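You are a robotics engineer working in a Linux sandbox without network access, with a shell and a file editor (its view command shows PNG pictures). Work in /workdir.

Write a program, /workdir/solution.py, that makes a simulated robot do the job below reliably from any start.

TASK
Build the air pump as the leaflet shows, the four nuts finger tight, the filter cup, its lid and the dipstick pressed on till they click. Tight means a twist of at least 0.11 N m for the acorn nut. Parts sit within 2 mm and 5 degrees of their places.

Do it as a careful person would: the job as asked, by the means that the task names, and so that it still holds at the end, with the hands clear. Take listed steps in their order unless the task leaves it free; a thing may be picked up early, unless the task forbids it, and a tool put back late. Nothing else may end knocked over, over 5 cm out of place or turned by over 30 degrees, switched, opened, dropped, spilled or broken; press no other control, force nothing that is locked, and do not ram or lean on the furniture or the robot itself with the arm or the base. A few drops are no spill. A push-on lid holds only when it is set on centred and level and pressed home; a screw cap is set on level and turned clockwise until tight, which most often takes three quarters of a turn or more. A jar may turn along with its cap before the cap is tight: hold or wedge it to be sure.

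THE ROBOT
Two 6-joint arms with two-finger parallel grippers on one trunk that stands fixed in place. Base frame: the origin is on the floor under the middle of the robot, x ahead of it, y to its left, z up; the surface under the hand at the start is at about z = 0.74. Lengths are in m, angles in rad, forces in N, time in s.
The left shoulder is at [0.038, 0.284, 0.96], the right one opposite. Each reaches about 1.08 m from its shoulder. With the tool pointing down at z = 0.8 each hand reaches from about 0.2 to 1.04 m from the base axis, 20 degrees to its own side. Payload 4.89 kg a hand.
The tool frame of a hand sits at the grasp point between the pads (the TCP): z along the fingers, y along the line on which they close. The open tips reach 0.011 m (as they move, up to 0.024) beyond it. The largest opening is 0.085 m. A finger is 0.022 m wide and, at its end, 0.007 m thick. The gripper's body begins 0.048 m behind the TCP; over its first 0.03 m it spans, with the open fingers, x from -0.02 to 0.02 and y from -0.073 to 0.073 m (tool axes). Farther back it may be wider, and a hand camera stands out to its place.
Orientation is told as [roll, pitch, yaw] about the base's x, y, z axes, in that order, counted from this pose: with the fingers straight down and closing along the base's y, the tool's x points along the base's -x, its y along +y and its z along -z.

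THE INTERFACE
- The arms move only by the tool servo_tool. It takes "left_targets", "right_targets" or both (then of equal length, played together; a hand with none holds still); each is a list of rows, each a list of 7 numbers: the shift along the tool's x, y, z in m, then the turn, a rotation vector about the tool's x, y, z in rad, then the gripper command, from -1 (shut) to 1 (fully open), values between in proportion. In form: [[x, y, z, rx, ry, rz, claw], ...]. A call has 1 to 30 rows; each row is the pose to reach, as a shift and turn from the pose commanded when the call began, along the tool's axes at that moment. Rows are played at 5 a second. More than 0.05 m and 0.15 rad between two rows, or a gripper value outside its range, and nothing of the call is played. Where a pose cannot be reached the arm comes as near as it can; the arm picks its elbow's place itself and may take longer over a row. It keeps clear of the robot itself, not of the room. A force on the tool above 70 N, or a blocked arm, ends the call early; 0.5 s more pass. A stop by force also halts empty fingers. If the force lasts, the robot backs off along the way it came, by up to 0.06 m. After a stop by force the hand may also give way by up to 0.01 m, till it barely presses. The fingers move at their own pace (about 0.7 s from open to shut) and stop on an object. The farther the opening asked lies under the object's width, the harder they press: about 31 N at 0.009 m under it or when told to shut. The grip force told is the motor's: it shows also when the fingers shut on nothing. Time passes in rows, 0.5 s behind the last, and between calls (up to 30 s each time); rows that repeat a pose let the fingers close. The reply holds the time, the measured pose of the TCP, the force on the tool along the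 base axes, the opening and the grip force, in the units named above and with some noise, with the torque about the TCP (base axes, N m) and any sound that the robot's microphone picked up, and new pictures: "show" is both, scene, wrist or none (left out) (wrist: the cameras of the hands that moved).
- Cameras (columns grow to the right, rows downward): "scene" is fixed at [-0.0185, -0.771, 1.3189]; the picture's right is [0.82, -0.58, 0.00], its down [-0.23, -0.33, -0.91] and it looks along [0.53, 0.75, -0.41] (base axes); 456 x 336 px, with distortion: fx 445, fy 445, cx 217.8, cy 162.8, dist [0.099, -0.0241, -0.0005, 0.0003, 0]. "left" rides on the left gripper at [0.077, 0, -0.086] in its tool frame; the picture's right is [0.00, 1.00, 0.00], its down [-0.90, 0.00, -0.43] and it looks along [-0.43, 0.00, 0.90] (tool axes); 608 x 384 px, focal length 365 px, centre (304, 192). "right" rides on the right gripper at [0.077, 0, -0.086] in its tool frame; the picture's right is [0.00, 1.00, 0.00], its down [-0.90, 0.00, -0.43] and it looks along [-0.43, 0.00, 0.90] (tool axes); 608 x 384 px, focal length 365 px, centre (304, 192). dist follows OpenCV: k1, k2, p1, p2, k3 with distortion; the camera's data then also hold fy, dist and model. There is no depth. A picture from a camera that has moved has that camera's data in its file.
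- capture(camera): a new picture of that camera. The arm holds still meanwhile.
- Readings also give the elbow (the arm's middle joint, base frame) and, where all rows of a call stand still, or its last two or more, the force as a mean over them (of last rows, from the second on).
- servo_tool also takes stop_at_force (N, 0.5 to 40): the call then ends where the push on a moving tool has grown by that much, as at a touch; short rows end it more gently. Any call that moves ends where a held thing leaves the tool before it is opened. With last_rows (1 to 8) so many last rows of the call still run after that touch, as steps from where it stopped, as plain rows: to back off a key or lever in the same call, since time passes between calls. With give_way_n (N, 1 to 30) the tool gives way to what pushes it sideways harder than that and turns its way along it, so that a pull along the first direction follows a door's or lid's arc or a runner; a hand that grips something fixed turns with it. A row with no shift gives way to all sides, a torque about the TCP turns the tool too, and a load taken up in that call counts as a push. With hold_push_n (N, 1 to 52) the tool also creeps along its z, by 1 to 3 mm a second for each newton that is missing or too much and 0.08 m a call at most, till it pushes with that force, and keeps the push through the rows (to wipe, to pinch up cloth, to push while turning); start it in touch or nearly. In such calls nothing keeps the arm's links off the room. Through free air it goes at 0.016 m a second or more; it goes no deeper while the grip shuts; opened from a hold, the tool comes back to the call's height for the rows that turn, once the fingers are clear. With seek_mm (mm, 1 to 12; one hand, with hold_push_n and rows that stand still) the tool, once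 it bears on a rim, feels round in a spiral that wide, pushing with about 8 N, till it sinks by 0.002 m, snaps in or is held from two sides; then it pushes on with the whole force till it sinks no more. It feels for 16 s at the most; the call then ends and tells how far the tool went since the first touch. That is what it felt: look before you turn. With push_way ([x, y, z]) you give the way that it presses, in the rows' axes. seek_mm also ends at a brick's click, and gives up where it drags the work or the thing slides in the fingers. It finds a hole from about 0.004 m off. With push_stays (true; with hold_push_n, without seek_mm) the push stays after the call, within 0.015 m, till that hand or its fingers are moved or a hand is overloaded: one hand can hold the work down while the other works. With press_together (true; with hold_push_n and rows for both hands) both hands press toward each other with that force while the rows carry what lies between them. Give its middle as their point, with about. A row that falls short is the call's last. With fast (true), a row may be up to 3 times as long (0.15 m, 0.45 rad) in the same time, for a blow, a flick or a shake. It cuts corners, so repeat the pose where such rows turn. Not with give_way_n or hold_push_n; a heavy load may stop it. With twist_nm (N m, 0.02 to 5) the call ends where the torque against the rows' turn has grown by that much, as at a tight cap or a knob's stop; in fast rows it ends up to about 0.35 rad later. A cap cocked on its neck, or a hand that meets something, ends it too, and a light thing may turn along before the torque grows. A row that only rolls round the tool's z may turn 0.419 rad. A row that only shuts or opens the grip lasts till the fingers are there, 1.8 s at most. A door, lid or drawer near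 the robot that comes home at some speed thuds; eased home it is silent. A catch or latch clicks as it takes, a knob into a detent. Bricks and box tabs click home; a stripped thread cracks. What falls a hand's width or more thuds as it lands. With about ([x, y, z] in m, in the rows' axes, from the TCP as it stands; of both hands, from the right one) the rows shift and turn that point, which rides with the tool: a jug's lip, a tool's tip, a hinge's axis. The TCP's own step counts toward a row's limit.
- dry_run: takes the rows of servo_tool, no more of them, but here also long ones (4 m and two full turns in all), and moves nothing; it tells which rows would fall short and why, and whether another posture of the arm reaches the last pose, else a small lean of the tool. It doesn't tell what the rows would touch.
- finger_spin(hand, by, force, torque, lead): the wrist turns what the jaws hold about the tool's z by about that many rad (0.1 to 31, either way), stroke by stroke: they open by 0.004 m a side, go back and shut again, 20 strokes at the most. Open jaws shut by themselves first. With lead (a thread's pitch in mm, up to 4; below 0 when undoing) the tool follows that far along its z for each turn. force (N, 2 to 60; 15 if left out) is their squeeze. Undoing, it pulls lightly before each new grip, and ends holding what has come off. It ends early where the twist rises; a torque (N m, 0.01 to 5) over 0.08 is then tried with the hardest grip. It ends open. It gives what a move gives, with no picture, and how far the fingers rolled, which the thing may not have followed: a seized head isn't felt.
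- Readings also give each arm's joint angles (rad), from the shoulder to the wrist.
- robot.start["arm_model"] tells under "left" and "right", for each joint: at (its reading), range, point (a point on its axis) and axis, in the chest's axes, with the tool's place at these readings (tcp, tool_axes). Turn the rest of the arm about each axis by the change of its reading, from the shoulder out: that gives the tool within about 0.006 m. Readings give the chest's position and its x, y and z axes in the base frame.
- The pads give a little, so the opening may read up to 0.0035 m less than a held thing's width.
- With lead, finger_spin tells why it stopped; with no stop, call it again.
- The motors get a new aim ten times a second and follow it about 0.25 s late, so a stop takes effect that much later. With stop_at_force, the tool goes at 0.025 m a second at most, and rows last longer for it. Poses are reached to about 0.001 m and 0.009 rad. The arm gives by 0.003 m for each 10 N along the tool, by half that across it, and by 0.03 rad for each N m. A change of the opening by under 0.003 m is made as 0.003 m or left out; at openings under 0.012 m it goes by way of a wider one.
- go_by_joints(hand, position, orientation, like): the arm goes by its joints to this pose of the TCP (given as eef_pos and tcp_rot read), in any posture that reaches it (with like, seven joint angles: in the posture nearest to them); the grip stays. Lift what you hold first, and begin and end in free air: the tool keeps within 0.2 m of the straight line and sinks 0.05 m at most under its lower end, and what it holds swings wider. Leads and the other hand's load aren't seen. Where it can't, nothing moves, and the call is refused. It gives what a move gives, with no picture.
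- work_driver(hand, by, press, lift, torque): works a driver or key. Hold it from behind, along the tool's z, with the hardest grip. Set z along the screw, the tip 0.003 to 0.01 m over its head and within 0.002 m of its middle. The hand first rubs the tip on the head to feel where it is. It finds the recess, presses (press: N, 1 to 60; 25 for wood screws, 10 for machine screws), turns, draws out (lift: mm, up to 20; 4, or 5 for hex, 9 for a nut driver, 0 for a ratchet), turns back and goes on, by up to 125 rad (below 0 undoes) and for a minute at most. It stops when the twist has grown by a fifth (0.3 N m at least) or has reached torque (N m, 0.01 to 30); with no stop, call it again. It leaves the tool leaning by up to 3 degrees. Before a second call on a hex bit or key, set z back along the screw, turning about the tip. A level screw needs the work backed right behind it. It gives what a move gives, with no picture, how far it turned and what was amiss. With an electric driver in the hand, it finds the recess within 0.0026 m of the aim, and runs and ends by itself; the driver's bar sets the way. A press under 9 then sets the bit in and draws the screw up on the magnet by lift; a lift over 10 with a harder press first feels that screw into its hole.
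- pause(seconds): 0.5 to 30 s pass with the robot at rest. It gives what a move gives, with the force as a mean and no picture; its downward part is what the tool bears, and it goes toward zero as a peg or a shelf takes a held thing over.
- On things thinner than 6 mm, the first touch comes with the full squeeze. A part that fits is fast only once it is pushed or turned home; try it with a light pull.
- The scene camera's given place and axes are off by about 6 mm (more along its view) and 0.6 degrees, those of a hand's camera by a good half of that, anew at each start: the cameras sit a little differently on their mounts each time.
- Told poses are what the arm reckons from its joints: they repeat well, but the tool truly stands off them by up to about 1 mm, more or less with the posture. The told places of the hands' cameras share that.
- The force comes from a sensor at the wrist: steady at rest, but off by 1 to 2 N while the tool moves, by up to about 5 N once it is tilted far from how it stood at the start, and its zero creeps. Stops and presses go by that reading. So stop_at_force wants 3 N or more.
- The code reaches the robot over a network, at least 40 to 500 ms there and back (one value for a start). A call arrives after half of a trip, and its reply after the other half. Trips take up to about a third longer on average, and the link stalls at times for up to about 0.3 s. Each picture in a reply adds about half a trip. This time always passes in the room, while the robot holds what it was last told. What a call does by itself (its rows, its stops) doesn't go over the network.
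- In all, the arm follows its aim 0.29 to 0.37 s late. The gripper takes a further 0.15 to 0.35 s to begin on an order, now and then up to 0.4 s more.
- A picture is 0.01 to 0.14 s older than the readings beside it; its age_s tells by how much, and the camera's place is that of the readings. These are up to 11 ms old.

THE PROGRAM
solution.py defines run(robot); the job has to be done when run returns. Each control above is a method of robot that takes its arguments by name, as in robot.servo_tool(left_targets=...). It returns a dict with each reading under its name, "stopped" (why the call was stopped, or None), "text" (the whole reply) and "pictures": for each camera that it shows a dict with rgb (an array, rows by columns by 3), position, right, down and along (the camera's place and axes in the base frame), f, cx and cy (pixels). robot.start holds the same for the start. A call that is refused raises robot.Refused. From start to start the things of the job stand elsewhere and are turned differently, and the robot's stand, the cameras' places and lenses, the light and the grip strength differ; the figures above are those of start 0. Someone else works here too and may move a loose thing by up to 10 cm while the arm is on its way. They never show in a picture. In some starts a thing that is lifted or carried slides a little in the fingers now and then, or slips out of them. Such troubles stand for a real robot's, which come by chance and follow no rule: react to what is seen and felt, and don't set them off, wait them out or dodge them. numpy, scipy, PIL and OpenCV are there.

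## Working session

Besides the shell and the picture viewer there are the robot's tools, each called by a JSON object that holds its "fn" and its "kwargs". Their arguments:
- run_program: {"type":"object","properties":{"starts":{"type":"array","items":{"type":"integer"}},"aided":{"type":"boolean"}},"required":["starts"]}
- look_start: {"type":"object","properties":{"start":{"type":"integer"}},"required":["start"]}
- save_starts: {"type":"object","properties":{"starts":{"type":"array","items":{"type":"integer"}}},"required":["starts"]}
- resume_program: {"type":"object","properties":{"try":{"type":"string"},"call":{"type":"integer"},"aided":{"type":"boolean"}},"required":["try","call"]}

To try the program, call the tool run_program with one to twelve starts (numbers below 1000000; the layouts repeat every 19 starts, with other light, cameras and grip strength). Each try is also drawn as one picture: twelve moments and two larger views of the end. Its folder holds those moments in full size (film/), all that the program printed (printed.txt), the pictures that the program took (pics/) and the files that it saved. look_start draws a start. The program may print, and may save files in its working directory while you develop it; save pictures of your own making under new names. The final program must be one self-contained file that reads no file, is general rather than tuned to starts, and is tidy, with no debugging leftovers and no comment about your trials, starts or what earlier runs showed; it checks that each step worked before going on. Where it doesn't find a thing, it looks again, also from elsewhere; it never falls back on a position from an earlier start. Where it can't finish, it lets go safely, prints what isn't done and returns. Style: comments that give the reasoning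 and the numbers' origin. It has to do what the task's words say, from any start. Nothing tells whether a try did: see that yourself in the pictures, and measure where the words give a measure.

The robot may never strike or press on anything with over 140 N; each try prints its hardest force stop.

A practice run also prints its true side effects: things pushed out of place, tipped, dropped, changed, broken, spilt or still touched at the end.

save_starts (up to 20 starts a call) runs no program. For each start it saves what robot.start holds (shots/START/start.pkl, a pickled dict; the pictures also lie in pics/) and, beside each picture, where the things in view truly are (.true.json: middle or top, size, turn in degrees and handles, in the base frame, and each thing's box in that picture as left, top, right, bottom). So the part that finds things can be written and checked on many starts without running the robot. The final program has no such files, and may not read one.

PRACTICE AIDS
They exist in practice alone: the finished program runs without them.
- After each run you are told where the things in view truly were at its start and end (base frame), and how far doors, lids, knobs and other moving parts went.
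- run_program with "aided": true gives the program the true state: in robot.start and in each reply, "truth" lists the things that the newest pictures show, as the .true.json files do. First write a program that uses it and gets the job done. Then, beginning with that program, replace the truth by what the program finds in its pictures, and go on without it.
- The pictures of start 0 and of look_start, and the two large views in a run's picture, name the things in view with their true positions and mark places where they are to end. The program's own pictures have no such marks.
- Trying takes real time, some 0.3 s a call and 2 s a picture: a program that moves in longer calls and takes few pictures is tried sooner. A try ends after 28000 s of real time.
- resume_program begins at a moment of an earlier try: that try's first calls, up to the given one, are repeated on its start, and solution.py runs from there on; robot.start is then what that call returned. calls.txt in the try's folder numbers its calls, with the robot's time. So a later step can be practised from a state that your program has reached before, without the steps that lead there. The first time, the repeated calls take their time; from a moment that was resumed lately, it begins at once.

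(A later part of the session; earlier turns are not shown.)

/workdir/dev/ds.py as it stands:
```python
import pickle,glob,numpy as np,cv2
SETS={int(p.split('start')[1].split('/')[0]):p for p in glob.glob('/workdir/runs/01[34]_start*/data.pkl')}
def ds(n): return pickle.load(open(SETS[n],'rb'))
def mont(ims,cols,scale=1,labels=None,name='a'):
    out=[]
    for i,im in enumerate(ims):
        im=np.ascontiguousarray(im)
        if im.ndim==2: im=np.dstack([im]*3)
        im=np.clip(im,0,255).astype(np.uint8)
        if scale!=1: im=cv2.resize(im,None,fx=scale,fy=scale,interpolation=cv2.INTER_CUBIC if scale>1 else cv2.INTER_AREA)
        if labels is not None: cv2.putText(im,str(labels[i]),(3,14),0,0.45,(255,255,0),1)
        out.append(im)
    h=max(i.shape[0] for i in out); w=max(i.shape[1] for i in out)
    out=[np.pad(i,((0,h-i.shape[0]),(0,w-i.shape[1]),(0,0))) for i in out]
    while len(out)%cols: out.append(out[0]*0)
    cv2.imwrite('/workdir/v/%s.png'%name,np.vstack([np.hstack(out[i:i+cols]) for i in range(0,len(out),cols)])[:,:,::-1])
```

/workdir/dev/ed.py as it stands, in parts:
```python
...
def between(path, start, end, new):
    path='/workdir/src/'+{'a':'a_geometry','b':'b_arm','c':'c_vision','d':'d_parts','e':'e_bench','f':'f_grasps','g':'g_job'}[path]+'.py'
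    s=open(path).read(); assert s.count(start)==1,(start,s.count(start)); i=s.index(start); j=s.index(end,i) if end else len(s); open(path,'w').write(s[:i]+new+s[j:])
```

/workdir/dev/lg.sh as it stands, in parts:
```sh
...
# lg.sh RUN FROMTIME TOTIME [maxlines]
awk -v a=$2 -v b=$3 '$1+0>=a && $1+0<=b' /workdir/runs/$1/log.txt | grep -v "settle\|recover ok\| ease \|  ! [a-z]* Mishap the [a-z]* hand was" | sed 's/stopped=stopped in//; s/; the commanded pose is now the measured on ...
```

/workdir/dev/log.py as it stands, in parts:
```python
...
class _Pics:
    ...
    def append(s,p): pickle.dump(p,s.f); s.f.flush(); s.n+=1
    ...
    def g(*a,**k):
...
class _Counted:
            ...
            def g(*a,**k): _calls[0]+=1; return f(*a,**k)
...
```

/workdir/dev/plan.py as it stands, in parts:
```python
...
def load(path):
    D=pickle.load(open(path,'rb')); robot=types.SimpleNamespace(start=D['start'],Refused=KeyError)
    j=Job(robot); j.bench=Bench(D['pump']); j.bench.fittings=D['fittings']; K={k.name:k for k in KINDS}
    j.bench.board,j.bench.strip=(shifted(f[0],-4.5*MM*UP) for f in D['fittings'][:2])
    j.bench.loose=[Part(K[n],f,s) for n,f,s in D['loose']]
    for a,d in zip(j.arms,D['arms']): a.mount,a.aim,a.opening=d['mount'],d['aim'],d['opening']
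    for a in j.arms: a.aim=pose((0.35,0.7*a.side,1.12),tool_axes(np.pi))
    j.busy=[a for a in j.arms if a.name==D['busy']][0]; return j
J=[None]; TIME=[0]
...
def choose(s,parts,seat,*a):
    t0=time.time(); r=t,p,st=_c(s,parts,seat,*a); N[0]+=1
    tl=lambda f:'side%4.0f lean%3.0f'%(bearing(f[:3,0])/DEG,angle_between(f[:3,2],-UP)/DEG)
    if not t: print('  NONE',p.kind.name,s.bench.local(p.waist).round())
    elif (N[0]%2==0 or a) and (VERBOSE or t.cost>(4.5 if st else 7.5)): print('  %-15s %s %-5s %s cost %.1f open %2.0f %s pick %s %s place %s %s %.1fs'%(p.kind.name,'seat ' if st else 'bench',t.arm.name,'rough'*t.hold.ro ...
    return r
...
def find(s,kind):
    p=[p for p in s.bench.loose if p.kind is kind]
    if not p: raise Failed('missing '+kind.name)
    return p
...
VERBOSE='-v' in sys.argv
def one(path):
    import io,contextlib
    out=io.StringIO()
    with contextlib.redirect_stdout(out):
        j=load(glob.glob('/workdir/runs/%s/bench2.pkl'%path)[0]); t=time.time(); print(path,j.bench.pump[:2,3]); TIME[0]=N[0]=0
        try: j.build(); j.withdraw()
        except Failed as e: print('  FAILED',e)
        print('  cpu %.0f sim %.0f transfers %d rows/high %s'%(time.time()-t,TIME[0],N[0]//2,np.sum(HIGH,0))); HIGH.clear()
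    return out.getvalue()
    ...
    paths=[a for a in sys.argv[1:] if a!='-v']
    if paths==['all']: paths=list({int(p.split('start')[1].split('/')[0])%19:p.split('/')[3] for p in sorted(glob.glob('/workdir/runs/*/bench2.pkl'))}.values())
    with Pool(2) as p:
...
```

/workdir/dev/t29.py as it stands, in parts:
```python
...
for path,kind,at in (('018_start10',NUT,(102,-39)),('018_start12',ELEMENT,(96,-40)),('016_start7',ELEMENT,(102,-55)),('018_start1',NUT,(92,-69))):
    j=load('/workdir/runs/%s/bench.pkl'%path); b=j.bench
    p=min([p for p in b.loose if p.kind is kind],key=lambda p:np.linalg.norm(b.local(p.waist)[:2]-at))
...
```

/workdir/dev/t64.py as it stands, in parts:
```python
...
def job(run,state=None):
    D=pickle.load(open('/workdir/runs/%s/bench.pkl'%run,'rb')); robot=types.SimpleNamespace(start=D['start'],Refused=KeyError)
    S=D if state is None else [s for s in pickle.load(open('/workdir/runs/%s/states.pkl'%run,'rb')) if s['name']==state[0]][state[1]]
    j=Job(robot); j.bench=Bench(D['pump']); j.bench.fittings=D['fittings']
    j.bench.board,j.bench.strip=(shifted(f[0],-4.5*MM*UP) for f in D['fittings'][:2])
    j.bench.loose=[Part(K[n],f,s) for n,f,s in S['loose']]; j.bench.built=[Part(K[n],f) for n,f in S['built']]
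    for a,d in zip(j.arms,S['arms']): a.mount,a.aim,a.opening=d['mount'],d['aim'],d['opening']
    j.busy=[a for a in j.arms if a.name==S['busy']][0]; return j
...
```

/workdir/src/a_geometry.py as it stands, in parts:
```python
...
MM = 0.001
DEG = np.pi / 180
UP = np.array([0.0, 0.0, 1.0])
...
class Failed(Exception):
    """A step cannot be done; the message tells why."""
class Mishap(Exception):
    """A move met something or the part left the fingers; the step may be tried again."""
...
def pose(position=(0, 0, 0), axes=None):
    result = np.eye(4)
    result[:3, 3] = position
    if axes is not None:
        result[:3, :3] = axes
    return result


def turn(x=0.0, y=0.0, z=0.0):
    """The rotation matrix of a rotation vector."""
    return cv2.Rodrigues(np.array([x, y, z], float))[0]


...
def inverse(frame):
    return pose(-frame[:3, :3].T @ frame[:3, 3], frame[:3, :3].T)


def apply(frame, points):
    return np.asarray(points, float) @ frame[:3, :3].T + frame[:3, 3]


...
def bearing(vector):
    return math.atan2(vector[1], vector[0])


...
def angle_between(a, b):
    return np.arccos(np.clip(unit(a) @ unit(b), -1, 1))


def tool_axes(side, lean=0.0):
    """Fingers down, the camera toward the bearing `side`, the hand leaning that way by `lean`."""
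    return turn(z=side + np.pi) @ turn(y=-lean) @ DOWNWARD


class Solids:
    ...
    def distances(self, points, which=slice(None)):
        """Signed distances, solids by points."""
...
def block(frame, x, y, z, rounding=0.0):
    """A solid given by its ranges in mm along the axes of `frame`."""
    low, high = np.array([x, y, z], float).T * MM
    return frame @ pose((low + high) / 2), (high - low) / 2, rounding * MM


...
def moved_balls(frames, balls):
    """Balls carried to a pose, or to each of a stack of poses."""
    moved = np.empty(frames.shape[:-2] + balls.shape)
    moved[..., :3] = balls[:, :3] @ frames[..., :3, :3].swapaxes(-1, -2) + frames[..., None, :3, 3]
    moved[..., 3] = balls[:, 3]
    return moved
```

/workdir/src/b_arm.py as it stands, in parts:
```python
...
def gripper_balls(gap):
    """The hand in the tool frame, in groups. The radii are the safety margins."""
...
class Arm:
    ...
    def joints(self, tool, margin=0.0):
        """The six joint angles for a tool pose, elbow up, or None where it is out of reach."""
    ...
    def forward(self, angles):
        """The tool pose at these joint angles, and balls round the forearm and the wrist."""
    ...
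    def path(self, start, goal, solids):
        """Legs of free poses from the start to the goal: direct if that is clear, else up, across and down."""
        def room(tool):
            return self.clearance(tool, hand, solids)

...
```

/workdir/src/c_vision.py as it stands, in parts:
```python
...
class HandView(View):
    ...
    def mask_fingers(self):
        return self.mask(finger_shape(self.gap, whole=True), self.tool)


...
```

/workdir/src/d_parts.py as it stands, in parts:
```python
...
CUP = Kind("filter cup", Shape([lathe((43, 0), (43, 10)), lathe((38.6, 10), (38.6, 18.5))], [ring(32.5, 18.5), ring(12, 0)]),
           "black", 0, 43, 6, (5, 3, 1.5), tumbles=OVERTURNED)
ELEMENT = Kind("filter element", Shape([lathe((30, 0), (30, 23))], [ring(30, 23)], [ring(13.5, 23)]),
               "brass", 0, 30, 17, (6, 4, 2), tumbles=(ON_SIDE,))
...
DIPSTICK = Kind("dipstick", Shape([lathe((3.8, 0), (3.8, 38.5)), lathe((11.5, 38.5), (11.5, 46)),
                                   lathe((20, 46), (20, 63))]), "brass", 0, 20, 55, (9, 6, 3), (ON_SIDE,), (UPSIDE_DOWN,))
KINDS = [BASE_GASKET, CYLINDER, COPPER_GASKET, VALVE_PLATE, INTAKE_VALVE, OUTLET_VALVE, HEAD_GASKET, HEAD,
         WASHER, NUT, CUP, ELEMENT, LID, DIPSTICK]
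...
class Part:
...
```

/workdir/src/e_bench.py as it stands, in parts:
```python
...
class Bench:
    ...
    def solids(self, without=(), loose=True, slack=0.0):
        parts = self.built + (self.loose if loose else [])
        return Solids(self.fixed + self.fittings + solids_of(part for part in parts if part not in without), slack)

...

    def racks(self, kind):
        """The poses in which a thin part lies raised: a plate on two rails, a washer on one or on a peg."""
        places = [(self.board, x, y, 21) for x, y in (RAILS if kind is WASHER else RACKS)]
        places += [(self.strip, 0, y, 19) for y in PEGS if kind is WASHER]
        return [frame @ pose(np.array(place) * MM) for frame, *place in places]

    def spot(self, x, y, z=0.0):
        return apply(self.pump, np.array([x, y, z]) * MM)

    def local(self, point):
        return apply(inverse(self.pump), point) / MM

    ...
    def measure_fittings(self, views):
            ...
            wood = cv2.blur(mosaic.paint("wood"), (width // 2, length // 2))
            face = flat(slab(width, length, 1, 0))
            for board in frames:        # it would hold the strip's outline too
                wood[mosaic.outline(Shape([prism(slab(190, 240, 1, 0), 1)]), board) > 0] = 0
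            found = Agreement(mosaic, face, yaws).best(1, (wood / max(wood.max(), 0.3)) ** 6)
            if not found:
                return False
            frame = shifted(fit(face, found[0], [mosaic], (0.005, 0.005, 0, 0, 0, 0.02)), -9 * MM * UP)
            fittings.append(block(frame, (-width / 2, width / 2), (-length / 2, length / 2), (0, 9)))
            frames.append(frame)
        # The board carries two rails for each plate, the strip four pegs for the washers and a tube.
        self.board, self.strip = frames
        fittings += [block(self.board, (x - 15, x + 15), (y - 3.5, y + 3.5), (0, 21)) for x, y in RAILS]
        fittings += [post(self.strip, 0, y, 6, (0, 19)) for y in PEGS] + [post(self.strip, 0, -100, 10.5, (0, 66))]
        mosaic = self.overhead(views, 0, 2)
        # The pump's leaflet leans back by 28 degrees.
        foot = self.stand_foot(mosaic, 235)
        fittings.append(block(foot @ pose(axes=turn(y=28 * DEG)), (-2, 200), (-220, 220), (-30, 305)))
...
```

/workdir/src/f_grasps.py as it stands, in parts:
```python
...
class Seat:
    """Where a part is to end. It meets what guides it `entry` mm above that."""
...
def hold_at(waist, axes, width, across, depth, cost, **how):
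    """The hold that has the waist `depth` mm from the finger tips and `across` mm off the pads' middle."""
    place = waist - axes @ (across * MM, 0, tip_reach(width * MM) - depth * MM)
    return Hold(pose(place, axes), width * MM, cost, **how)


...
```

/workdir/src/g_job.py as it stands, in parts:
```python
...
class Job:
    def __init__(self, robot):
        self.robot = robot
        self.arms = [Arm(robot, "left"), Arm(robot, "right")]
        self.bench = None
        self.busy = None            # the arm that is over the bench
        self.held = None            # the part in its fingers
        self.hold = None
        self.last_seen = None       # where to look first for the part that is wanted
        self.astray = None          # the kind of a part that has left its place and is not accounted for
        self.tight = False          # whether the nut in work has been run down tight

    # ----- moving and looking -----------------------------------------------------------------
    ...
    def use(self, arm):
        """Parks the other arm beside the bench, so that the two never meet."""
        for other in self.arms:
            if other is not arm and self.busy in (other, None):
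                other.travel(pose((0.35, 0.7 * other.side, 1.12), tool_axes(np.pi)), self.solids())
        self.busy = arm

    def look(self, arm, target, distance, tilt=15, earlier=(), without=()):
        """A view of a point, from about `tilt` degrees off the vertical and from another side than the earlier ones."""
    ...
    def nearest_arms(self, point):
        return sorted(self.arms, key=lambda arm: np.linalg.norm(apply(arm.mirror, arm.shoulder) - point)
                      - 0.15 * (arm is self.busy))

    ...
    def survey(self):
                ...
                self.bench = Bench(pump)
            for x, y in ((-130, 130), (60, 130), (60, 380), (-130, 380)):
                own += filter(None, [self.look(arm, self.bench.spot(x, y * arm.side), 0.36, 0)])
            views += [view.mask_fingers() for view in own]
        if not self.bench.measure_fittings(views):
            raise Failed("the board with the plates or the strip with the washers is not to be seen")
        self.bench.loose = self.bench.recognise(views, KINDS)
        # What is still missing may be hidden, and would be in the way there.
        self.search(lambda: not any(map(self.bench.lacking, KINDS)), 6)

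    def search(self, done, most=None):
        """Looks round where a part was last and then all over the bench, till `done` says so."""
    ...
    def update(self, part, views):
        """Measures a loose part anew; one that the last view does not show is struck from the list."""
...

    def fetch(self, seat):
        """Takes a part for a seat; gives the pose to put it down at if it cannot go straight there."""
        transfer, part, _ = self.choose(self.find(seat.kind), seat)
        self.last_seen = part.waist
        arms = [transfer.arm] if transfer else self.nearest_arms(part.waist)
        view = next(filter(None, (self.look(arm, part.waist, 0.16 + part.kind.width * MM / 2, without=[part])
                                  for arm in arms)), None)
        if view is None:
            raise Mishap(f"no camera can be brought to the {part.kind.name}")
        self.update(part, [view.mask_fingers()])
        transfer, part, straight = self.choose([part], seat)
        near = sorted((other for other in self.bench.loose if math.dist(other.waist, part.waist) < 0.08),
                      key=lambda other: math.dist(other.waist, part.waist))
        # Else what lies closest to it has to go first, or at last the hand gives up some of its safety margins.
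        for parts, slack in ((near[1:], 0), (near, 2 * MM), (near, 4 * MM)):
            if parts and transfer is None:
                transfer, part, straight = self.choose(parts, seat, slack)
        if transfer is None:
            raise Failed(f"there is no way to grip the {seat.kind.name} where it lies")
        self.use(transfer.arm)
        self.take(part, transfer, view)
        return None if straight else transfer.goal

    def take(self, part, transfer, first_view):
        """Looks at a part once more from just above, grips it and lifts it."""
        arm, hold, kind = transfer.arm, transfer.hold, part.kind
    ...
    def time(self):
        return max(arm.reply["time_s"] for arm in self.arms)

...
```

```bash
cd /workdir/dev; cat > t85.py <<'E'
from env import *
rows=[]
for d in sorted(glob.glob('/workdir/runs/0[23][0139]_*/bench.pkl')):
    n=d.split('/')[3]
    if n[:3] not in ('029','030','031','033'): continue
    D=pickle.load(open(d,'rb')); P=inverse(D['pump']); F=[P@f[0] for f in D['fittings']]
    st=F[-7]; foot=apply(st,(-.099,0,-.1375))/MM
    f=lambda fr:'%5.1f %6.1f %4.1f'%(*(fr[:2,3]/MM),bearing(fr[:3,0])/DEG)
    rows.append('L%02d %s board %s | strip %s | leaflet foot %5.1f %5.1f %5.1f | back %s'%(int(n.split('start')[1])%19,n[-3:],f(F[0]),f(F[1]),*foot[:2],bearing(st[:3,0])/DEG,f(F[-6])))
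print('\n'.join(sorted(rows)))
E
python3 t85.py
```

```text
L00 228 board  -8.3  255.6  0.5 | strip  45.7 -244.8  0.2 | leaflet foot 161.8 245.0  -4.4 | back 239.0 -219.3  0.4
L00 304 board  -8.1  255.1  0.3 | strip  44.8 -244.8  0.0 | leaflet foot 161.4 240.0  -4.8 | back 239.0 -220.0  0.0
L01 305 board  -7.8  255.4  0.0 | strip  44.9 -245.0 -0.0 | leaflet foot 109.0 225.0   0.0 | back 238.0 -225.7 -0.4
L02 211 board  -8.1  255.0 -0.0 | strip  44.7 -244.7  0.0 | leaflet foot 196.3 215.0   0.8 | back 238.0 -220.0  0.0
L02 306 board  -7.2  255.8 -0.0 | strip  44.7 -245.3 -0.3 | leaflet foot 196.0 215.0   0.0 | back 238.0 -220.0  0.0
L03 193 board  -7.7  254.9 -0.0 | strip  44.6 -245.0 -0.2 | leaflet foot 177.0 235.0   2.4 | back 238.0 -220.7 -0.4
L03 212 board  -7.2  254.4 -0.1 | strip  44.4 -245.4 -0.3 | leaflet foot 177.8 240.0   2.4 | back 238.0 -220.0  0.0
L04 194 board  -7.9  254.9  0.0 | strip  45.2 -244.7  0.1 | leaflet foot 131.1 254.8  -8.8 | back 239.0 -220.0  0.0
L04 213 board  -7.8  255.3 -0.1 | strip  45.4 -245.5 -0.3 | leaflet foot 131.2 254.7  -9.2 | back 239.0 -220.0  0.0
L05 214 board  -7.6  254.9 -0.2 | strip  45.1 -245.1  0.0 | leaflet foot 179.6 230.0   6.8 | back 238.0 -220.0  0.0
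L05 233 board  -7.8  255.1 -0.1 | strip  44.6 -244.9 -0.1 | leaflet foot 178.6 230.0   6.8 | back 238.0 -220.7 -0.4
L05 309 board  -7.7  254.7 -0.2 | strip  44.9 -245.0  0.1 | leaflet foot 179.6 230.0   6.8 | back 238.0 -220.0  0.0
L06 196 board  -7.8  254.8 -0.0 | strip  44.7 -245.0 -0.0 | leaflet foot 102.3 215.0   0.8 | back 238.0 -220.7 -0.4
L06 215 board  -7.2  255.3  0.0 | strip  44.3 -245.2  0.0 | leaflet foot 101.5 210.0   1.2 | back 238.0 -220.0  0.0
L06 234 board  -7.9  255.0  0.2 | strip  45.2 -245.1  0.1 | leaflet foot 102.7 210.0   1.6 | back 239.0 -220.0  0.0
L07 235 board  -8.0  255.2 -0.2 | strip  44.4 -245.3  0.1 | leaflet foot 117.9 245.0   0.8 | back 238.0 -220.0  0.0
L07 311 board  -7.8  255.2 -0.0 | strip  44.8 -245.4 -0.0 | leaflet foot 118.1 230.0   1.2 | back 239.0 -215.0  0.0
L08 198 board  -7.6  255.5  0.4 | strip  44.2 -245.1 -0.1 | leaflet foot 184.0 235.0  -4.4 | back 237.0 -220.0  0.0
L09 199 board  -8.3  255.0  0.1 | strip  45.1 -244.6 -0.2 | leaflet foot 156.3 215.5  12.4 | back 238.0 -220.0  0.0
L09 237 board  -7.8  255.0 -0.0 | strip  44.8 -245.6  0.0 | leaflet foot 157.3 215.5  12.4 | back 238.0 -220.7 -0.4
L10 238 board  -8.1  256.1  0.2 | strip  45.2 -245.1  0.1 | leaflet foot 165.1 215.2   8.8 | back 238.0 -220.0  0.0
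L10 314 board  -7.3  255.7 -0.1 | strip  44.7 -244.9 -0.2 | leaflet foot 163.3 210.2   7.6 | back 238.0 -220.7 -0.4
L11 201 board  -8.0  255.3 -0.0 | strip  45.0 -245.2 -0.1 | leaflet foot 119.4 255.0  -4.0 | back 238.0 -225.7 -0.4
L12 202 board  -7.8  255.1 -0.0 | strip  44.9 -245.6  0.1 | leaflet foot 128.0 235.0   0.4 | back 239.0 -215.0  0.0
L12 221 board  -7.6  255.2 -0.0 | strip  44.5 -245.3  0.0 | leaflet foot 128.1 220.0   0.4 | back 238.0 -215.0  0.0
L12 240 board  -7.5  255.3 -0.1 | strip  45.0 -245.5  0.0 | leaflet foot 127.0 240.0   0.4 | back 239.0 -215.0  0.0
L12 259 board  -8.0  255.2 -0.1 | strip  45.0 -245.2  0.1 | leaflet foot 129.3 220.0   1.2 | back 239.0 -220.0  0.0
L12 316 board  -7.5  255.4 -0.2 | strip  44.6 -245.4 -0.2 | leaflet foot 127.1 225.0   0.4 | back 238.0 -215.0  0.0
L13 241 board  -7.4  255.3  0.1 | strip  44.9 -245.3  0.1 | leaflet foot 166.3 225.0  -4.0 | back 238.0 -220.0  0.0
L13 317 board  -7.8  255.1  0.1 | strip  45.0 -245.1 -0.0 | leaflet foot 167.4 225.0  -3.2 | back 239.0 -220.0  0.0
L14 204 board  -7.7  255.0  0.3 | strip  45.2 -245.5  0.1 | leaflet foot 155.0 235.0  -6.0 | back 239.0 -220.0  0.0
L15 243 board  -7.9  255.0  0.0 | strip  44.9 -245.2 -0.1 | leaflet foot 132.0 235.0   0.8 | back 239.0 -220.0  0.0
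L15 319 board  -8.5  254.9  0.2 | strip  44.6 -244.6 -0.0 | leaflet foot 131.0 235.0   0.8 | back 238.0 -215.0  0.0
L16 320 board  -7.3  255.0 -0.1 | strip  44.1 -245.2 -0.1 | leaflet foot 182.6 250.0   1.6 | back 238.0 -220.0  0.0
L17 207 board  -7.2  255.0 -0.2 | strip  44.4 -245.3 -0.1 | leaflet foot 110.5 249.9  -5.6 | back 238.0 -220.0  0.0
L18 208 board  -8.2  255.2  0.1 | strip  45.0 -245.5  0.0 | leaflet foot 123.1 269.6  -8.4 | back 239.0 -220.0  0.0
```

```bash
cd /workdir/dev; cat > t86.py <<'E'
from off import *
import t64
j=t64.job('033_start316',('filter element',0)); b=j.bench
b.loose=[p for p in b.loose if p.kind is not DIPSTICK]
el=[p for p in b.loose if p.kind is ELEMENT][0]; cup=b.built[-1].frame
seat=Seat(ELEMENT,pose((*cup[:2,3],b.height+.1925)),9.5,14)
names=['bench','base','crank','plugs','hub','flywheel','tube','piston','s1','s2','s3','s4','board','strip']+['rail']*8+['peg']*4+['wtube','leaflet','foot','sheet','rib1','rib2','kit1','kit2']
S=b.solids([el]); names+=['part%d'%i for i in range(99)]
res=[]
for arm in j.arms:
  for side in range(0,360,10):
    for lean in range(-54,55,9):
      for cant in (0,12,-12,24,-24):
        axes=tool_axes(side*DEG,lean*DEG)@turn(x=cant*DEG)
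        for depth in (6,2):
            w=np.ptp(ELEMENT.shape.corners@axes[:,1])/MM
            h=hold_at(17*MM*UP,el.frame[:3,:3].T@axes,w,0,depth,0); t=el.frame@h.tool
            q=arm.joints(t,.08)
            if q is None: continue
            G=[moved_balls(t,g) for g in gripper_balls(round(h.width+.006,4))]+[arm.forward(q)[1]]
            D=[(S.distances(g[:,:3])-g[:,3]).min(1)/MM for g in G]
            res.append((min(d.min() for d in D),arm.name,side,lean,cant,depth,['%s %.1f'%(names[d.argmin()],d.min()) for d in D]))
res.sort(key=lambda r:-r[0])
for r in res[:14]: print(r)
print('cant0')
for r in [r for r in res if r[4]==0][:8]: print(r)
E
OMP_NUM_THREADS=1 python3 t86.py; grep -n "def tool_axes" -A8 ../src/a_geometry.py
```

```text
(np.float64(-0.7505920223724758), 'left', 10, 0, 12, 2, ['bench 9.7', 'flywheel -0.8', 'flywheel 0.6', 'part18 0.5'])
(np.float64(-0.7505920223724758), 'left', 190, 0, -12, 2, ['bench 9.7', 'flywheel -0.8', 'flywheel 0.6', 'part18 0.5'])
(np.float64(-0.9473767987399333), 'right', 110, -45, -24, 2, ['flywheel -0.9', 'flywheel 0.7', 'part3 6.8', 'wtube 0.9'])
(np.float64(-0.9473767987399333), 'right', 290, 45, 24, 2, ['flywheel -0.9', 'flywheel 0.7', 'bench 2.4', 'wtube 0.9'])
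(np.float64(-1.679319877818608), 'left', 190, 0, -24, 2, ['bench 3.8', 'flywheel 2.3', 'sheet 4.6', 'part18 -1.7'])
(np.float64(-2.1951128468196135), 'left', 340, 0, -12, 2, ['bench 9.7', 'flywheel 1.6', 'flywheel -2.1', 'sheet -2.2'])
(np.float64(-2.6323615073137105), 'right', 100, -45, -12, 2, ['flywheel -2.6', 'flywheel -1.5', 'part3 17.4', 'wtube 18.1'])
(np.float64(-2.6323615073137105), 'right', 280, 45, 12, 2, ['flywheel -2.6', 'flywheel -1.5', 'strip 4.8', 'wtube 18.1'])
(np.float64(-2.7839275546709117), 'right', 290, 45, 24, 6, ['bench -2.6', 'flywheel -1.8', 'bench -0.2', 'wtube -2.8'])
(np.float64(-2.7839275546709397), 'right', 110, -45, -24, 6, ['bench -2.6', 'flywheel -1.8', 'part1 4.4', 'wtube -2.8'])
(np.float64(-3.3706258573942134), 'left', 10, 0, 12, 6, ['bench 5.8', 'flywheel -0.9', 'flywheel 0.4', 'part18 -3.4'])
(np.float64(-3.3706258573942134), 'left', 190, 0, -12, 6, ['bench 5.8', 'flywheel -0.9', 'flywheel 0.4', 'part18 -3.4'])
(np.float64(-3.5351500027766236), 'left', 330, 0, -24, 2, ['bench 3.8', 'leaflet -3.5', 'flywheel -1.1', 'sheet -2.4'])
(np.float64(-3.6623345012532944), 'left', 10, 0, 0, 2, ['flywheel 14.5', 'flywheel -3.7', 'flywheel -2.6', 'part20 15.6'])
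cant0
(np.float64(-3.6623345012532944), 'left', 10, 0, 0, 2, ['flywheel 14.5', 'flywheel -3.7', 'flywheel -2.6', 'part20 15.6'])
(np.float64(-4.38188832209321), 'left', 10, 0, 0, 6, ['bench 11.3', 'flywheel -4.4', 'flywheel -2.6', 'part20 11.6'])
(np.float64(-6.953997086023501), 'right', 80, -45, 0, 2, ['flywheel -5.1', 'flywheel -7.0', 'flywheel 23.5', 'wtube 19.7'])
(np.float64(-6.953997086023501), 'right', 260, 45, 0, 2, ['flywheel -5.1', 'flywheel -7.0', 'peg 4.7', 'wtube 19.7'])
(np.float64(-6.958139741897508), 'left', 110, -9, 0, 6, ['flywheel -2.9', 'flywheel -7.0', 'flywheel -1.0', 'part18 2.2'])
(np.float64(-6.958139741897508), 'left', 290, 9, 0, 6, ['flywheel -2.9', 'flywheel -7.0', 'flywheel -1.0', 'part18 2.2'])
(np.float64(-7.170868910759122), 'left', 110, -9, 0, 2, ['flywheel -3.1', 'flywheel -7.2', 'flywheel 2.0', 'sheet 2.4'])
(np.float64(-7.170868910759122), 'left', 290, 9, 0, 2, ['flywheel -3.1', 'flywheel -7.2', 'flywheel 2.0', 'sheet 2.4'])
92:def tool_axes(side, lean=0.0):
93-    """Fingers down, the camera toward the bearing `side`, the hand leaning that way by `lean`."""
94-    return turn(z=side + np.pi) @ turn(y=-lean) @ DOWNWARD
95-
96-
97-class Solids:
98-    """Boxes with rounded upright edges (a full rounding makes a cylinder) to keep clear of.
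99-
100-    With `slack` they count as that much smaller all round.
```

```bash
cd /workdir/dev; cat > t87.py <<'E'
from off import *
import t64
from multiprocessing import Pool
def one(a):
    run,state=a; out=[]
    j=t64.job(run,state); b=j.bench
    el=[p for p in b.loose if p.kind is ELEMENT][0]; dp=[p for p in b.loose if p.kind is DIPSTICK][0]
    seat=Seat(CUP,pose(b.spot(0,4,192.5)),9.5,14)
    tl=lambda f:'%s side%4.0f lean%3.0f cant%.0f'%(b.local(f[:3,3]).round(),bearing(f[:3,0])/DEG,angle_between(f[:3,2],-UP)/DEG,np.arcsin(f[2,1])/DEG)
    for with_d in (1,0):
        if not with_d: b.loose.remove(dp)
        for slack in (0,2,4):
            t0=time.time(); t,p,s=j.choose([el],seat,slack*MM)
            out.append('%s %s dip%d slack%d %s %.0fs'%(run,state,with_d,slack,t and '%s rough%d cost %.1f open %.0f %s'%(t.arm.name,t.hold.rough,t.cost,t.opening/MM,tl(p.frame@t.hold.tool)),time.time()-t0))
            if t: break
    return '\n'.join(out)
with Pool(2) as p:
    for o in p.imap(one,[('033_start316',None),('030_start221',None),('029_start202',None),('029_start202',('filter element',0))]): print(o)
E
OMP_NUM_THREADS=1 python3 t87.py
```

```text
033_start316 None dip1 slack0 None 6s
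033_start316 None dip1 slack2 left rough1 cost 9.2 open 46 [ 97. -44.  38.] side-170 lean 12 cant12 8s
033_start316 None dip0 slack0 None 7s
033_start316 None dip0 slack2 left rough1 cost 7.8 open 42 [101. -39.  37.] side  10 lean  0 cant0 9s
030_start221 None dip1 slack0 None 9s
030_start221 None dip1 slack2 left rough1 cost 8.8 open 46 [ 96. -44.  38.] side 180 lean 12 cant12 9s
030_start221 None dip0 slack0 None 6s
030_start221 None dip0 slack2 left rough1 cost 8.5 open 46 [ 96. -44.  38.] side 180 lean 12 cant12 7s
029_start202 None dip1 slack0 None 7s
029_start202 None dip1 slack2 left rough1 cost 9.2 open 46 [ 97. -44.  38.] side-170 lean 12 cant12 6s
029_start202 None dip0 slack0 left rough1 cost 7.9 open 42 [101. -39.  37.] side  10 lean  0 cant0 7s
029_start202 ('filter element', 0) dip1 slack0 None 7s
029_start202 ('filter element', 0) dip1 slack2 None 6s
029_start202 ('filter element', 0) dip1 slack4 None 7s
029_start202 ('filter element', 0) dip0 slack0 None 8s
029_start202 ('filter element', 0) dip0 slack2 None 9s
029_start202 ('filter element', 0) dip0 slack4 left rough0 cost 4.4 open 42 [101. -38.  37.] side  15 lean  0 cant0 7s
```

```bash
cd /workdir; cat > /tmp/e4.py <<'E'
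import sys; sys.path.insert(0,'/workdir/dev'); from ed import *
sub('g','''        self.tight = False          # whether the nut in work has been run down tight
''','''        self.hemmed = []            # the parts that lie behind the flywheel
        self.tight = False          # whether the nut in work has been run down tight
''')
sub('g','''        self.search(lambda: not any(map(self.bench.lacking, KINDS)), 6)
''','''        self.search(lambda: not any(map(self.bench.lacking, KINDS)), 6)
        self.hemmed = list(filter(self.bench.behind_flywheel, self.bench.loose))
''')
between('g','    def fetch(self, seat):','        self.use(transfer.arm)','''    def fetch(self, seat):
        """Takes a part for a seat; gives the pose to put it down at if it cannot go straight there."""
        # What lies behind the flywheel is brought out first, while the pump is low and leaves the arm room.
        self.hemmed = [part for part in self.hemmed if part in self.bench.loose and self.bench.behind_flywheel(part)]
        transfer, part, _ = self.choose(self.hemmed or self.find(seat.kind), seat)
        self.last_seen = part.waist
        arms = [transfer.arm] if transfer else self.nearest_arms(part.waist)
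        view = next(filter(None, (self.look(arm, part.waist, 0.16 + part.kind.width * MM / 2, without=[part])
                                  for arm in arms)), None)
        if view is None:
            raise Mishap(f"no camera can be brought to the {part.kind.name}")
        self.update(part, [view.mask_fingers()])
        transfer, part, straight = self.choose([part], seat)
        near = sorted((other for other in self.bench.loose if math.dist(other.waist, part.waist) < 0.08),
                      key=lambda other: math.dist(other.waist, part.waist))
        # Else what lies closest to it has to go first, or at last the hand gives up its safety margins.
        for parts, slack in ((near[1:], 0), (near, 2 * MM), (near, 4 * MM), (near, 6 * MM)):
            if parts and transfer is None:
                transfer, part, straight = self.choose(parts, seat, slack)
        if transfer is None and part in self.hemmed:
            self.hemmed.remove(part)
            raise Mishap(f"the {part.kind.name} has to stay where it lies for now")
        if transfer is None:
            raise Failed(f"there is no way to grip the {seat.kind.name} where it lies")
''')
sub('e','''    def racks(self, kind):''','''    def behind_flywheel(self, part):
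        x, y, _ = self.local(part.waist)
        return x > 66 and abs(y) < 60

    def racks(self, kind):''')
sub('e','''            fittings.append(block(frame, (-width / 2, width / 2), (-length / 2, length / 2), (0, 9)))
''','''            x, y = width / 2 + 1.5, length / 2 + 1.5       # its place is found to about a millimetre
            fittings.append(block(frame, (-x, x), (-y, y), (0, 9)))
''')
E
python3 /tmp/e4.py; cd dev; python3 - <<'E'
s=open('plan.py').read()
s=s.replace("j=load(glob.glob('/workdir/runs/%s/bench2.pkl'%path)[0]);","j=load('/workdir/runs/%s/bench.pkl'%path);")
s=s.replace("glob.glob('/workdir/runs/*/bench2.pkl')","glob.glob('/workdir/runs/029*/bench.pkl')+glob.glob('/workdir/runs/033*/bench.pkl')")
s=s.replace("    j.busy=[a for","    if j.bench.fittings[1][1][0]<.0245: j.bench.fittings[:2]=[(f,h+(.0015,.0015,0),r) for f,h,r in j.bench.fittings[:2]]\n    j.hemmed=list(filter(j.bench.behind_flywheel,j.bench.loose))\n    j.busy=[a for")
s=s.replace("(VERBOSE or t.cost>(4.5 if st else 7.5))","(VERBOSE or t.cost>(5.6 if st else 8) or p.kind is not seat.kind)")
open('plan.py','w').write(s)
E
cat > t88.py <<'E'
from env import *
for d in {int(p.split('start')[1].split('/')[0])%19:p for p in sorted(glob.glob('/workdir/runs/029*/bench.pkl')+glob.glob('/workdir/runs/033*/bench.pkl'))}.items():
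    D=pickle.load(open(d[1],'rb')); P=inverse(D['pump']); K={k.name:k for k in KINDS}
    L=[(n,(apply(P,Part(K[n],f).waist)/MM).round()[:2]) for n,f,s in D['loose']]
    L=[(n,*map(int,p)) for n,p in L if p[0]>60 and abs(p[1])<100]
    if L: print(d[0],D['pump'][:2,3].round(2),L)
E
python3 t88.py; (OMP_NUM_THREADS=1 python3 plan.py all > /tmp/plan_all.txt 2>&1 &)
```

```text
3 [0.59 0.03] [('filter cup', 90, -85)]
8 [0.54 0.08] [('acorn nut', 107, 36)]
9 [ 0.44 -0.07] [('acorn nut', 74, 60), ('filter cup', 81, -66)]
12 [0.79 0.23] [('filter element', 96, -40), ('acorn nut', 92, 72), ('dipstick', 88, -16)]
14 [ 0.44 -0.02] [('acorn nut', 79, -64)]
1 [ 0.44 -0.02] [('acorn nut', 92, -69)]
2 [0.49 0.03] [('intake valve', 68, -86)]
5 [0.49 0.08] [('acorn nut', 126, 89)]
7 [0.69 0.03] [('filter element', 102, -55)]
10 [0.54 0.13] [('acorn nut', 103, -39)]
```

```bash
cd /workdir; for r in 304 306 309 311 319 320; do echo "--- $r"; grep -B3 -A7 "held thing left" runs/033_start$r/log.txt | grep -v "grip ask\|ease\|recover\|  ! \|settle" | cut -c1-150 | sed 's/stopped=stopped in//; s/the held thing left the tool; the commanded pose is now the measured one/SLIP/' | head -24; done
```

```text
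--- 304
 1718.6 feel False by 15.0 -> [  13.3 -428.9   34.6] F[ 0.3 -0.7  1. ] 
 1726.3 note right  row 15 (right hand): SLIP heard=None rolled=
 1730.4 trace from [  63.3 -246.3  123.1]
 1734.9 recognise #[108] filter element [ 105.2 -238.9    0. ] yaw0 tilt0.0 0.94 truth - 
 1734.9 trace False 
 1734.9 choose right  straight=True cost 0.1 open 42 pick [ 105.2 -238.9   34.7] side-165 lean0 place [ -0.2   4.5 227.2] side-105 lean0 
--- 306
 1292.6 feel False by 14.7 -> [-50.7  86.8  29.3] F[-0.7  0.5  0.7] 
 1296.0 note left  row 2 (left hand): SLIP heard=None rolled=Non
 1299.5 trace from [-51.3  86.8  89.9]
 1305.5 recognise #[91] acorn nut [-78.2 102.5   0. ] yaw30 tilt0.0 0.70 truth - 
 1305.5 trace False 
 1305.5 choose left  straight=True cost 0.1 open 26 pick [-78.2 102.5  27.5] side150 lean0 place [-19.5  31.  212.6] side120 lean0 
--- 309
 1560.3 play {'hold_push_n': 14} F[-1.1 -2.3 13.2] at [  1.5   3.8 226.3] right joints allow a turn about the tool's z of: [3.665, -2.269] 
 1563.2 note right stopped=None heard=snap rolled=None at [  1.1   3.7 224.6] gap 29.7 
 1563.2 play {'hold_push_n': 23} F[-1.2 -0.9 20.8] at [  1.1   3.7 224.6] right joints allow a turn about the tool's z of: [3.665, -2.269] | heard: sn
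 1569.4 note right  row 1 (right hand): SLIP heard=None rolled=N
 1571.5 tamp done 
 1575.1 seen_on #100 off [-0.4  0.4 -1.5] tilt 0.3 seat:truth - 
 1575.1 ===== filter element calls 484
 1575.1 choose right  straight=True cost 0.1 open 42 pick [ -20.7 -276.2   34.7] side-165 lean0 place [ -0.1   3.8 227.2] side-105 lean0 
 1580.2 update #101 [ -20.4 -276.2    0. ] yaw0 tilt0.0 score 0.95 truth - 
 1580.2 choose right  straight=True cost 0.1 open 42 pick [ -20.4 -276.2   34.7] side-165 lean0 place [ -0.1   3.8 227.2] side-105 lean0 
--
 1691.2 feel False by 18.3 -> [-129.6 -115.6   25.9] F[ 4.  -2.6 -0.2] 
 1701.4 note right  row 5 (right hand): SLIP heard=None rolled=N
 1705.0 trace from [-126.7  -65.6  138.8]
 1753.0 recognise #[119, 120] dipstick [   0.5 -274.6   10. ] yaw-5 tilt90.0 0.58 truth - 
 1753.0 trace False [1.5s]
 1753.0 choose right  straight=False cost 11.0 open 32 pick [  -0.8 -219.3   30.6] side85 lean15 place [ -44.5 -150.    30.6] side-90 lean15 [2.9s]
--- 311
 1736.6 feel False by 20.5 -> [-153.1 -168.8   23.2] F[1.1 1.1 0.5] 
 1747.1 note right  row 9 (right hand): SLIP heard=thud rolled=N
 1751.7 trace from [   5.8 -108.9  257.5]
 1755.8 recognise #[101] filter cup [ -17.8 -144.3    0. ] yaw0 tilt0.0 0.58 truth - 
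 1755.8 trace False 
 1755.8 choose right  straight=True cost 0.6 open 55 pick [ -17.8 -144.3   23.3] side-165 lean0 place [  0.7   4.1 206.8] side-90 lean0 
--- 319
  789.1 feel False by 19.9 -> [-140.2  -45.1   28. ] F[0.1 0.  0.7] 
  793.4 note left  row 1 (left hand): SLIP heard=None rolled=Non
  797.1 trace from [-140.2  -44.9   52.5]
  801.3 recognise #[84] acorn nut [-152.2  -68.1    7. ] yaw71 tilt90.0 0.81 truth - 
  801.3 trace False 
  801.3 choose right  straight=False cost 1.5 open 28 pick [ -62.3 -198.4   27.5] side94 lean0 place [ -50.  -165.    27.5] side135 lean0 [2.1s]
--
 1121.6 feel False by 13.3 -> [ -71.8 -232.6   26.9] F[-1.9  1.9  1.2] 
 1123.0 feel True by 2.5 -> [ -71.7 -232.5   26. ] F[-1.7  1.5  1.5] 
 1126.3 note right  row 1 (right hand): SLIP heard=None rolled=N
 1130.2 trace from [ -72.4 -233.    57.8]
 1135.8 recognise #[100] acorn nut [-101.3 -270.7    7. ] yaw-15 tilt90.0 0.80 truth - 
 1135.8 trace False 
 1135.8 choose right  straight=False cost 7.6 open 28 pick [ -95.9 -250.5   27.1] side75 lean36 place [ -65. -230.   21.] side90 lean54 
--
 1900.2 feel False by 21.4 -> [-92.6  58.9  24.7] F[ 0.3 -0.2  0.2] 
 1911.0 note right  row 10 (right hand): SLIP heard=thud rolled=
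 1915.0 trace from [-15.3  25.6 257.9]
 1931.0 seen_on #132 False seat:truth - 
 1936.0 recognise #[133] filter cup [ 28.4 -15.3 203.8] yaw-93 tilt86.6 0.53 truth - 
 1936.0 trace False 
--- 320
  652.7 feel False by 13.3 -> [ -62.9 -197.6   26.7] F[2.4 0.7 0.9] 
  654.2 feel True by 2.5 -> [ -63.  -197.6   25.4] F[2.  0.9 1.4] 
  663.6 note right  row 1 (right hand): SLIP heard=None rolled=N
  667.2 trace from [ -56.8 -212.5   35. ]
  670.6 recognise #[72] acorn nut [ -49.6 -192.8    0. ] yaw19 tilt0.0 0.72 truth - 
  670.6 trace False 
--
  904.5 feel False by 19.9 -> [-139.6 -135.    28. ] F[0.9 0.8 1.3] 
  909.9 note right  row 8 (right hand): SLIP heard=None rolled=N
  913.7 trace from [ -19.2 -131.1   62.7]
  918.0 recognise #[82] acorn nut [ -36.8 -130.6    0. ] yaw1 tilt0.0 0.66 truth - 
  918.0 trace False 
  918.0 choose right  straight=True cost 0.2 open 26 pick [ -36.8 -130.6   27.5] side-179 lean0 place [-19.5 -31.  212.6] side-180 lean0 
```

```bash
cd /workdir; sed -n 1,96p src/a_geometry.py; sed -n 152,175p src/a_geometry.py; awk 'length>120{n++} length>130{m++} END{print n, m}' src/*.py; awk '{print length}' src/*.py | sort -n | tail -3
```

```text
"""Builds the air pump of the leaflet with two arms and their hand cameras.

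The program measures the pump and its own camera mounts, surveys the bench, and then takes the
leaflet's steps in order. Each part is found, looked at closely, gripped, looked at again in the
fingers, set in by feel and checked in a last picture. Lengths are in m, angles in rad, forces in N.
Sizes of parts, bench fittings and gripper were measured in calibrated hand-camera pictures.
"""
import dataclasses
import functools
import itertools
import math

import cv2
import numpy as np
from scipy.spatial import ConvexHull
from scipy.spatial.transform import Rotation

MM = 0.001
DEG = np.pi / 180
UP = np.array([0.0, 0.0, 1.0])
DOWNWARD = np.diag([-1.0, 1.0, -1.0])      # the tool's axes at roll = pitch = yaw = 0


class Failed(Exception):
    """A step cannot be done; the message tells why."""


class Mishap(Exception):
    """A move met something or the part left the fingers; the step may be tried again."""


# ---------------------------------------------------------------------------------------------
# Geometry. A pose is a 4 x 4 matrix.
# ---------------------------------------------------------------------------------------------
def pose(position=(0, 0, 0), axes=None):
    result = np.eye(4)
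    result[:3, 3] = position
    if axes is not None:
        result[:3, :3] = axes
    return result


def turn(x=0.0, y=0.0, z=0.0):
    """The rotation matrix of a rotation vector."""
    return cv2.Rodrigues(np.array([x, y, z], float))[0]


UPRIGHT, ON_SIDE, UPSIDE_DOWN = np.eye(3), turn(x=-np.pi / 2), turn(x=np.pi)


def rotation_vector(axes):
    return Rotation.from_matrix(axes).as_rotvec()


def inverse(frame):
    return pose(-frame[:3, :3].T @ frame[:3, 3], frame[:3, :3].T)


def apply(frame, points):
    return np.asarray(points, float) @ frame[:3, :3].T + frame[:3, 3]


def shifted(frame, shift):
    return pose(frame[:3, 3] + shift, frame[:3, :3])


def backed(frame, distance):
    """A tool pose drawn back along its fingers."""
    return shifted(frame, -distance * frame[:3, 2])


def unit(vector):
    return vector / (np.linalg.norm(vector, axis=-1, keepdims=True) + 1e-12)


def heading(angle):
    return np.array([math.cos(angle), math.sin(angle), 0.0])


def bearing(vector):
    return math.atan2(vector[1], vector[0])


def wrap(angle, period=2 * np.pi):
    return (angle + period / 2) % period - period / 2


def angle_between(a, b):
    return np.arccos(np.clip(unit(a) @ unit(b), -1, 1))


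def tool_axes(side, lean=0.0):
    """Fingers down, the camera toward the bearing `side`, the hand leaning that way by `lean`."""
    return turn(z=side + np.pi) @ turn(y=-lean) @ DOWNWARD


def box_balls(x, y, z, spacing, radius):
    """Balls over the surface of a box that is given by its ranges; everything in mm."""
    ticks = [np.linspace(low, high, int(np.ceil((high - low) / spacing)) + 1) for low, high in (x, y, z)]
    grid = np.stack(np.meshgrid(*ticks, indexing="ij"), -1)
    shell = np.ones(grid.shape[:3], bool)
    shell[1:-1, 1:-1, 1:-1] = False
    return np.c_[grid[shell], np.full(shell.sum(), radius)] * MM


def rod_balls(start, end, radius, count):
    start, end = np.append(start, radius), np.append(end, radius)
    return start + (end - start) * (np.arange(count) / (count - 1))[:, None]


def moved_balls(frames, balls):
    """Balls carried to a pose, or to each of a stack of poses."""
    moved = np.empty(frames.shape[:-2] + balls.shape)
    moved[..., :3] = balls[:, :3] @ frames[..., :3, :3].swapaxes(-1, -2) + frames[..., None, :3, 3]
    moved[..., 3] = balls[:, 3]
    return moved
38 7
134
136
137
```

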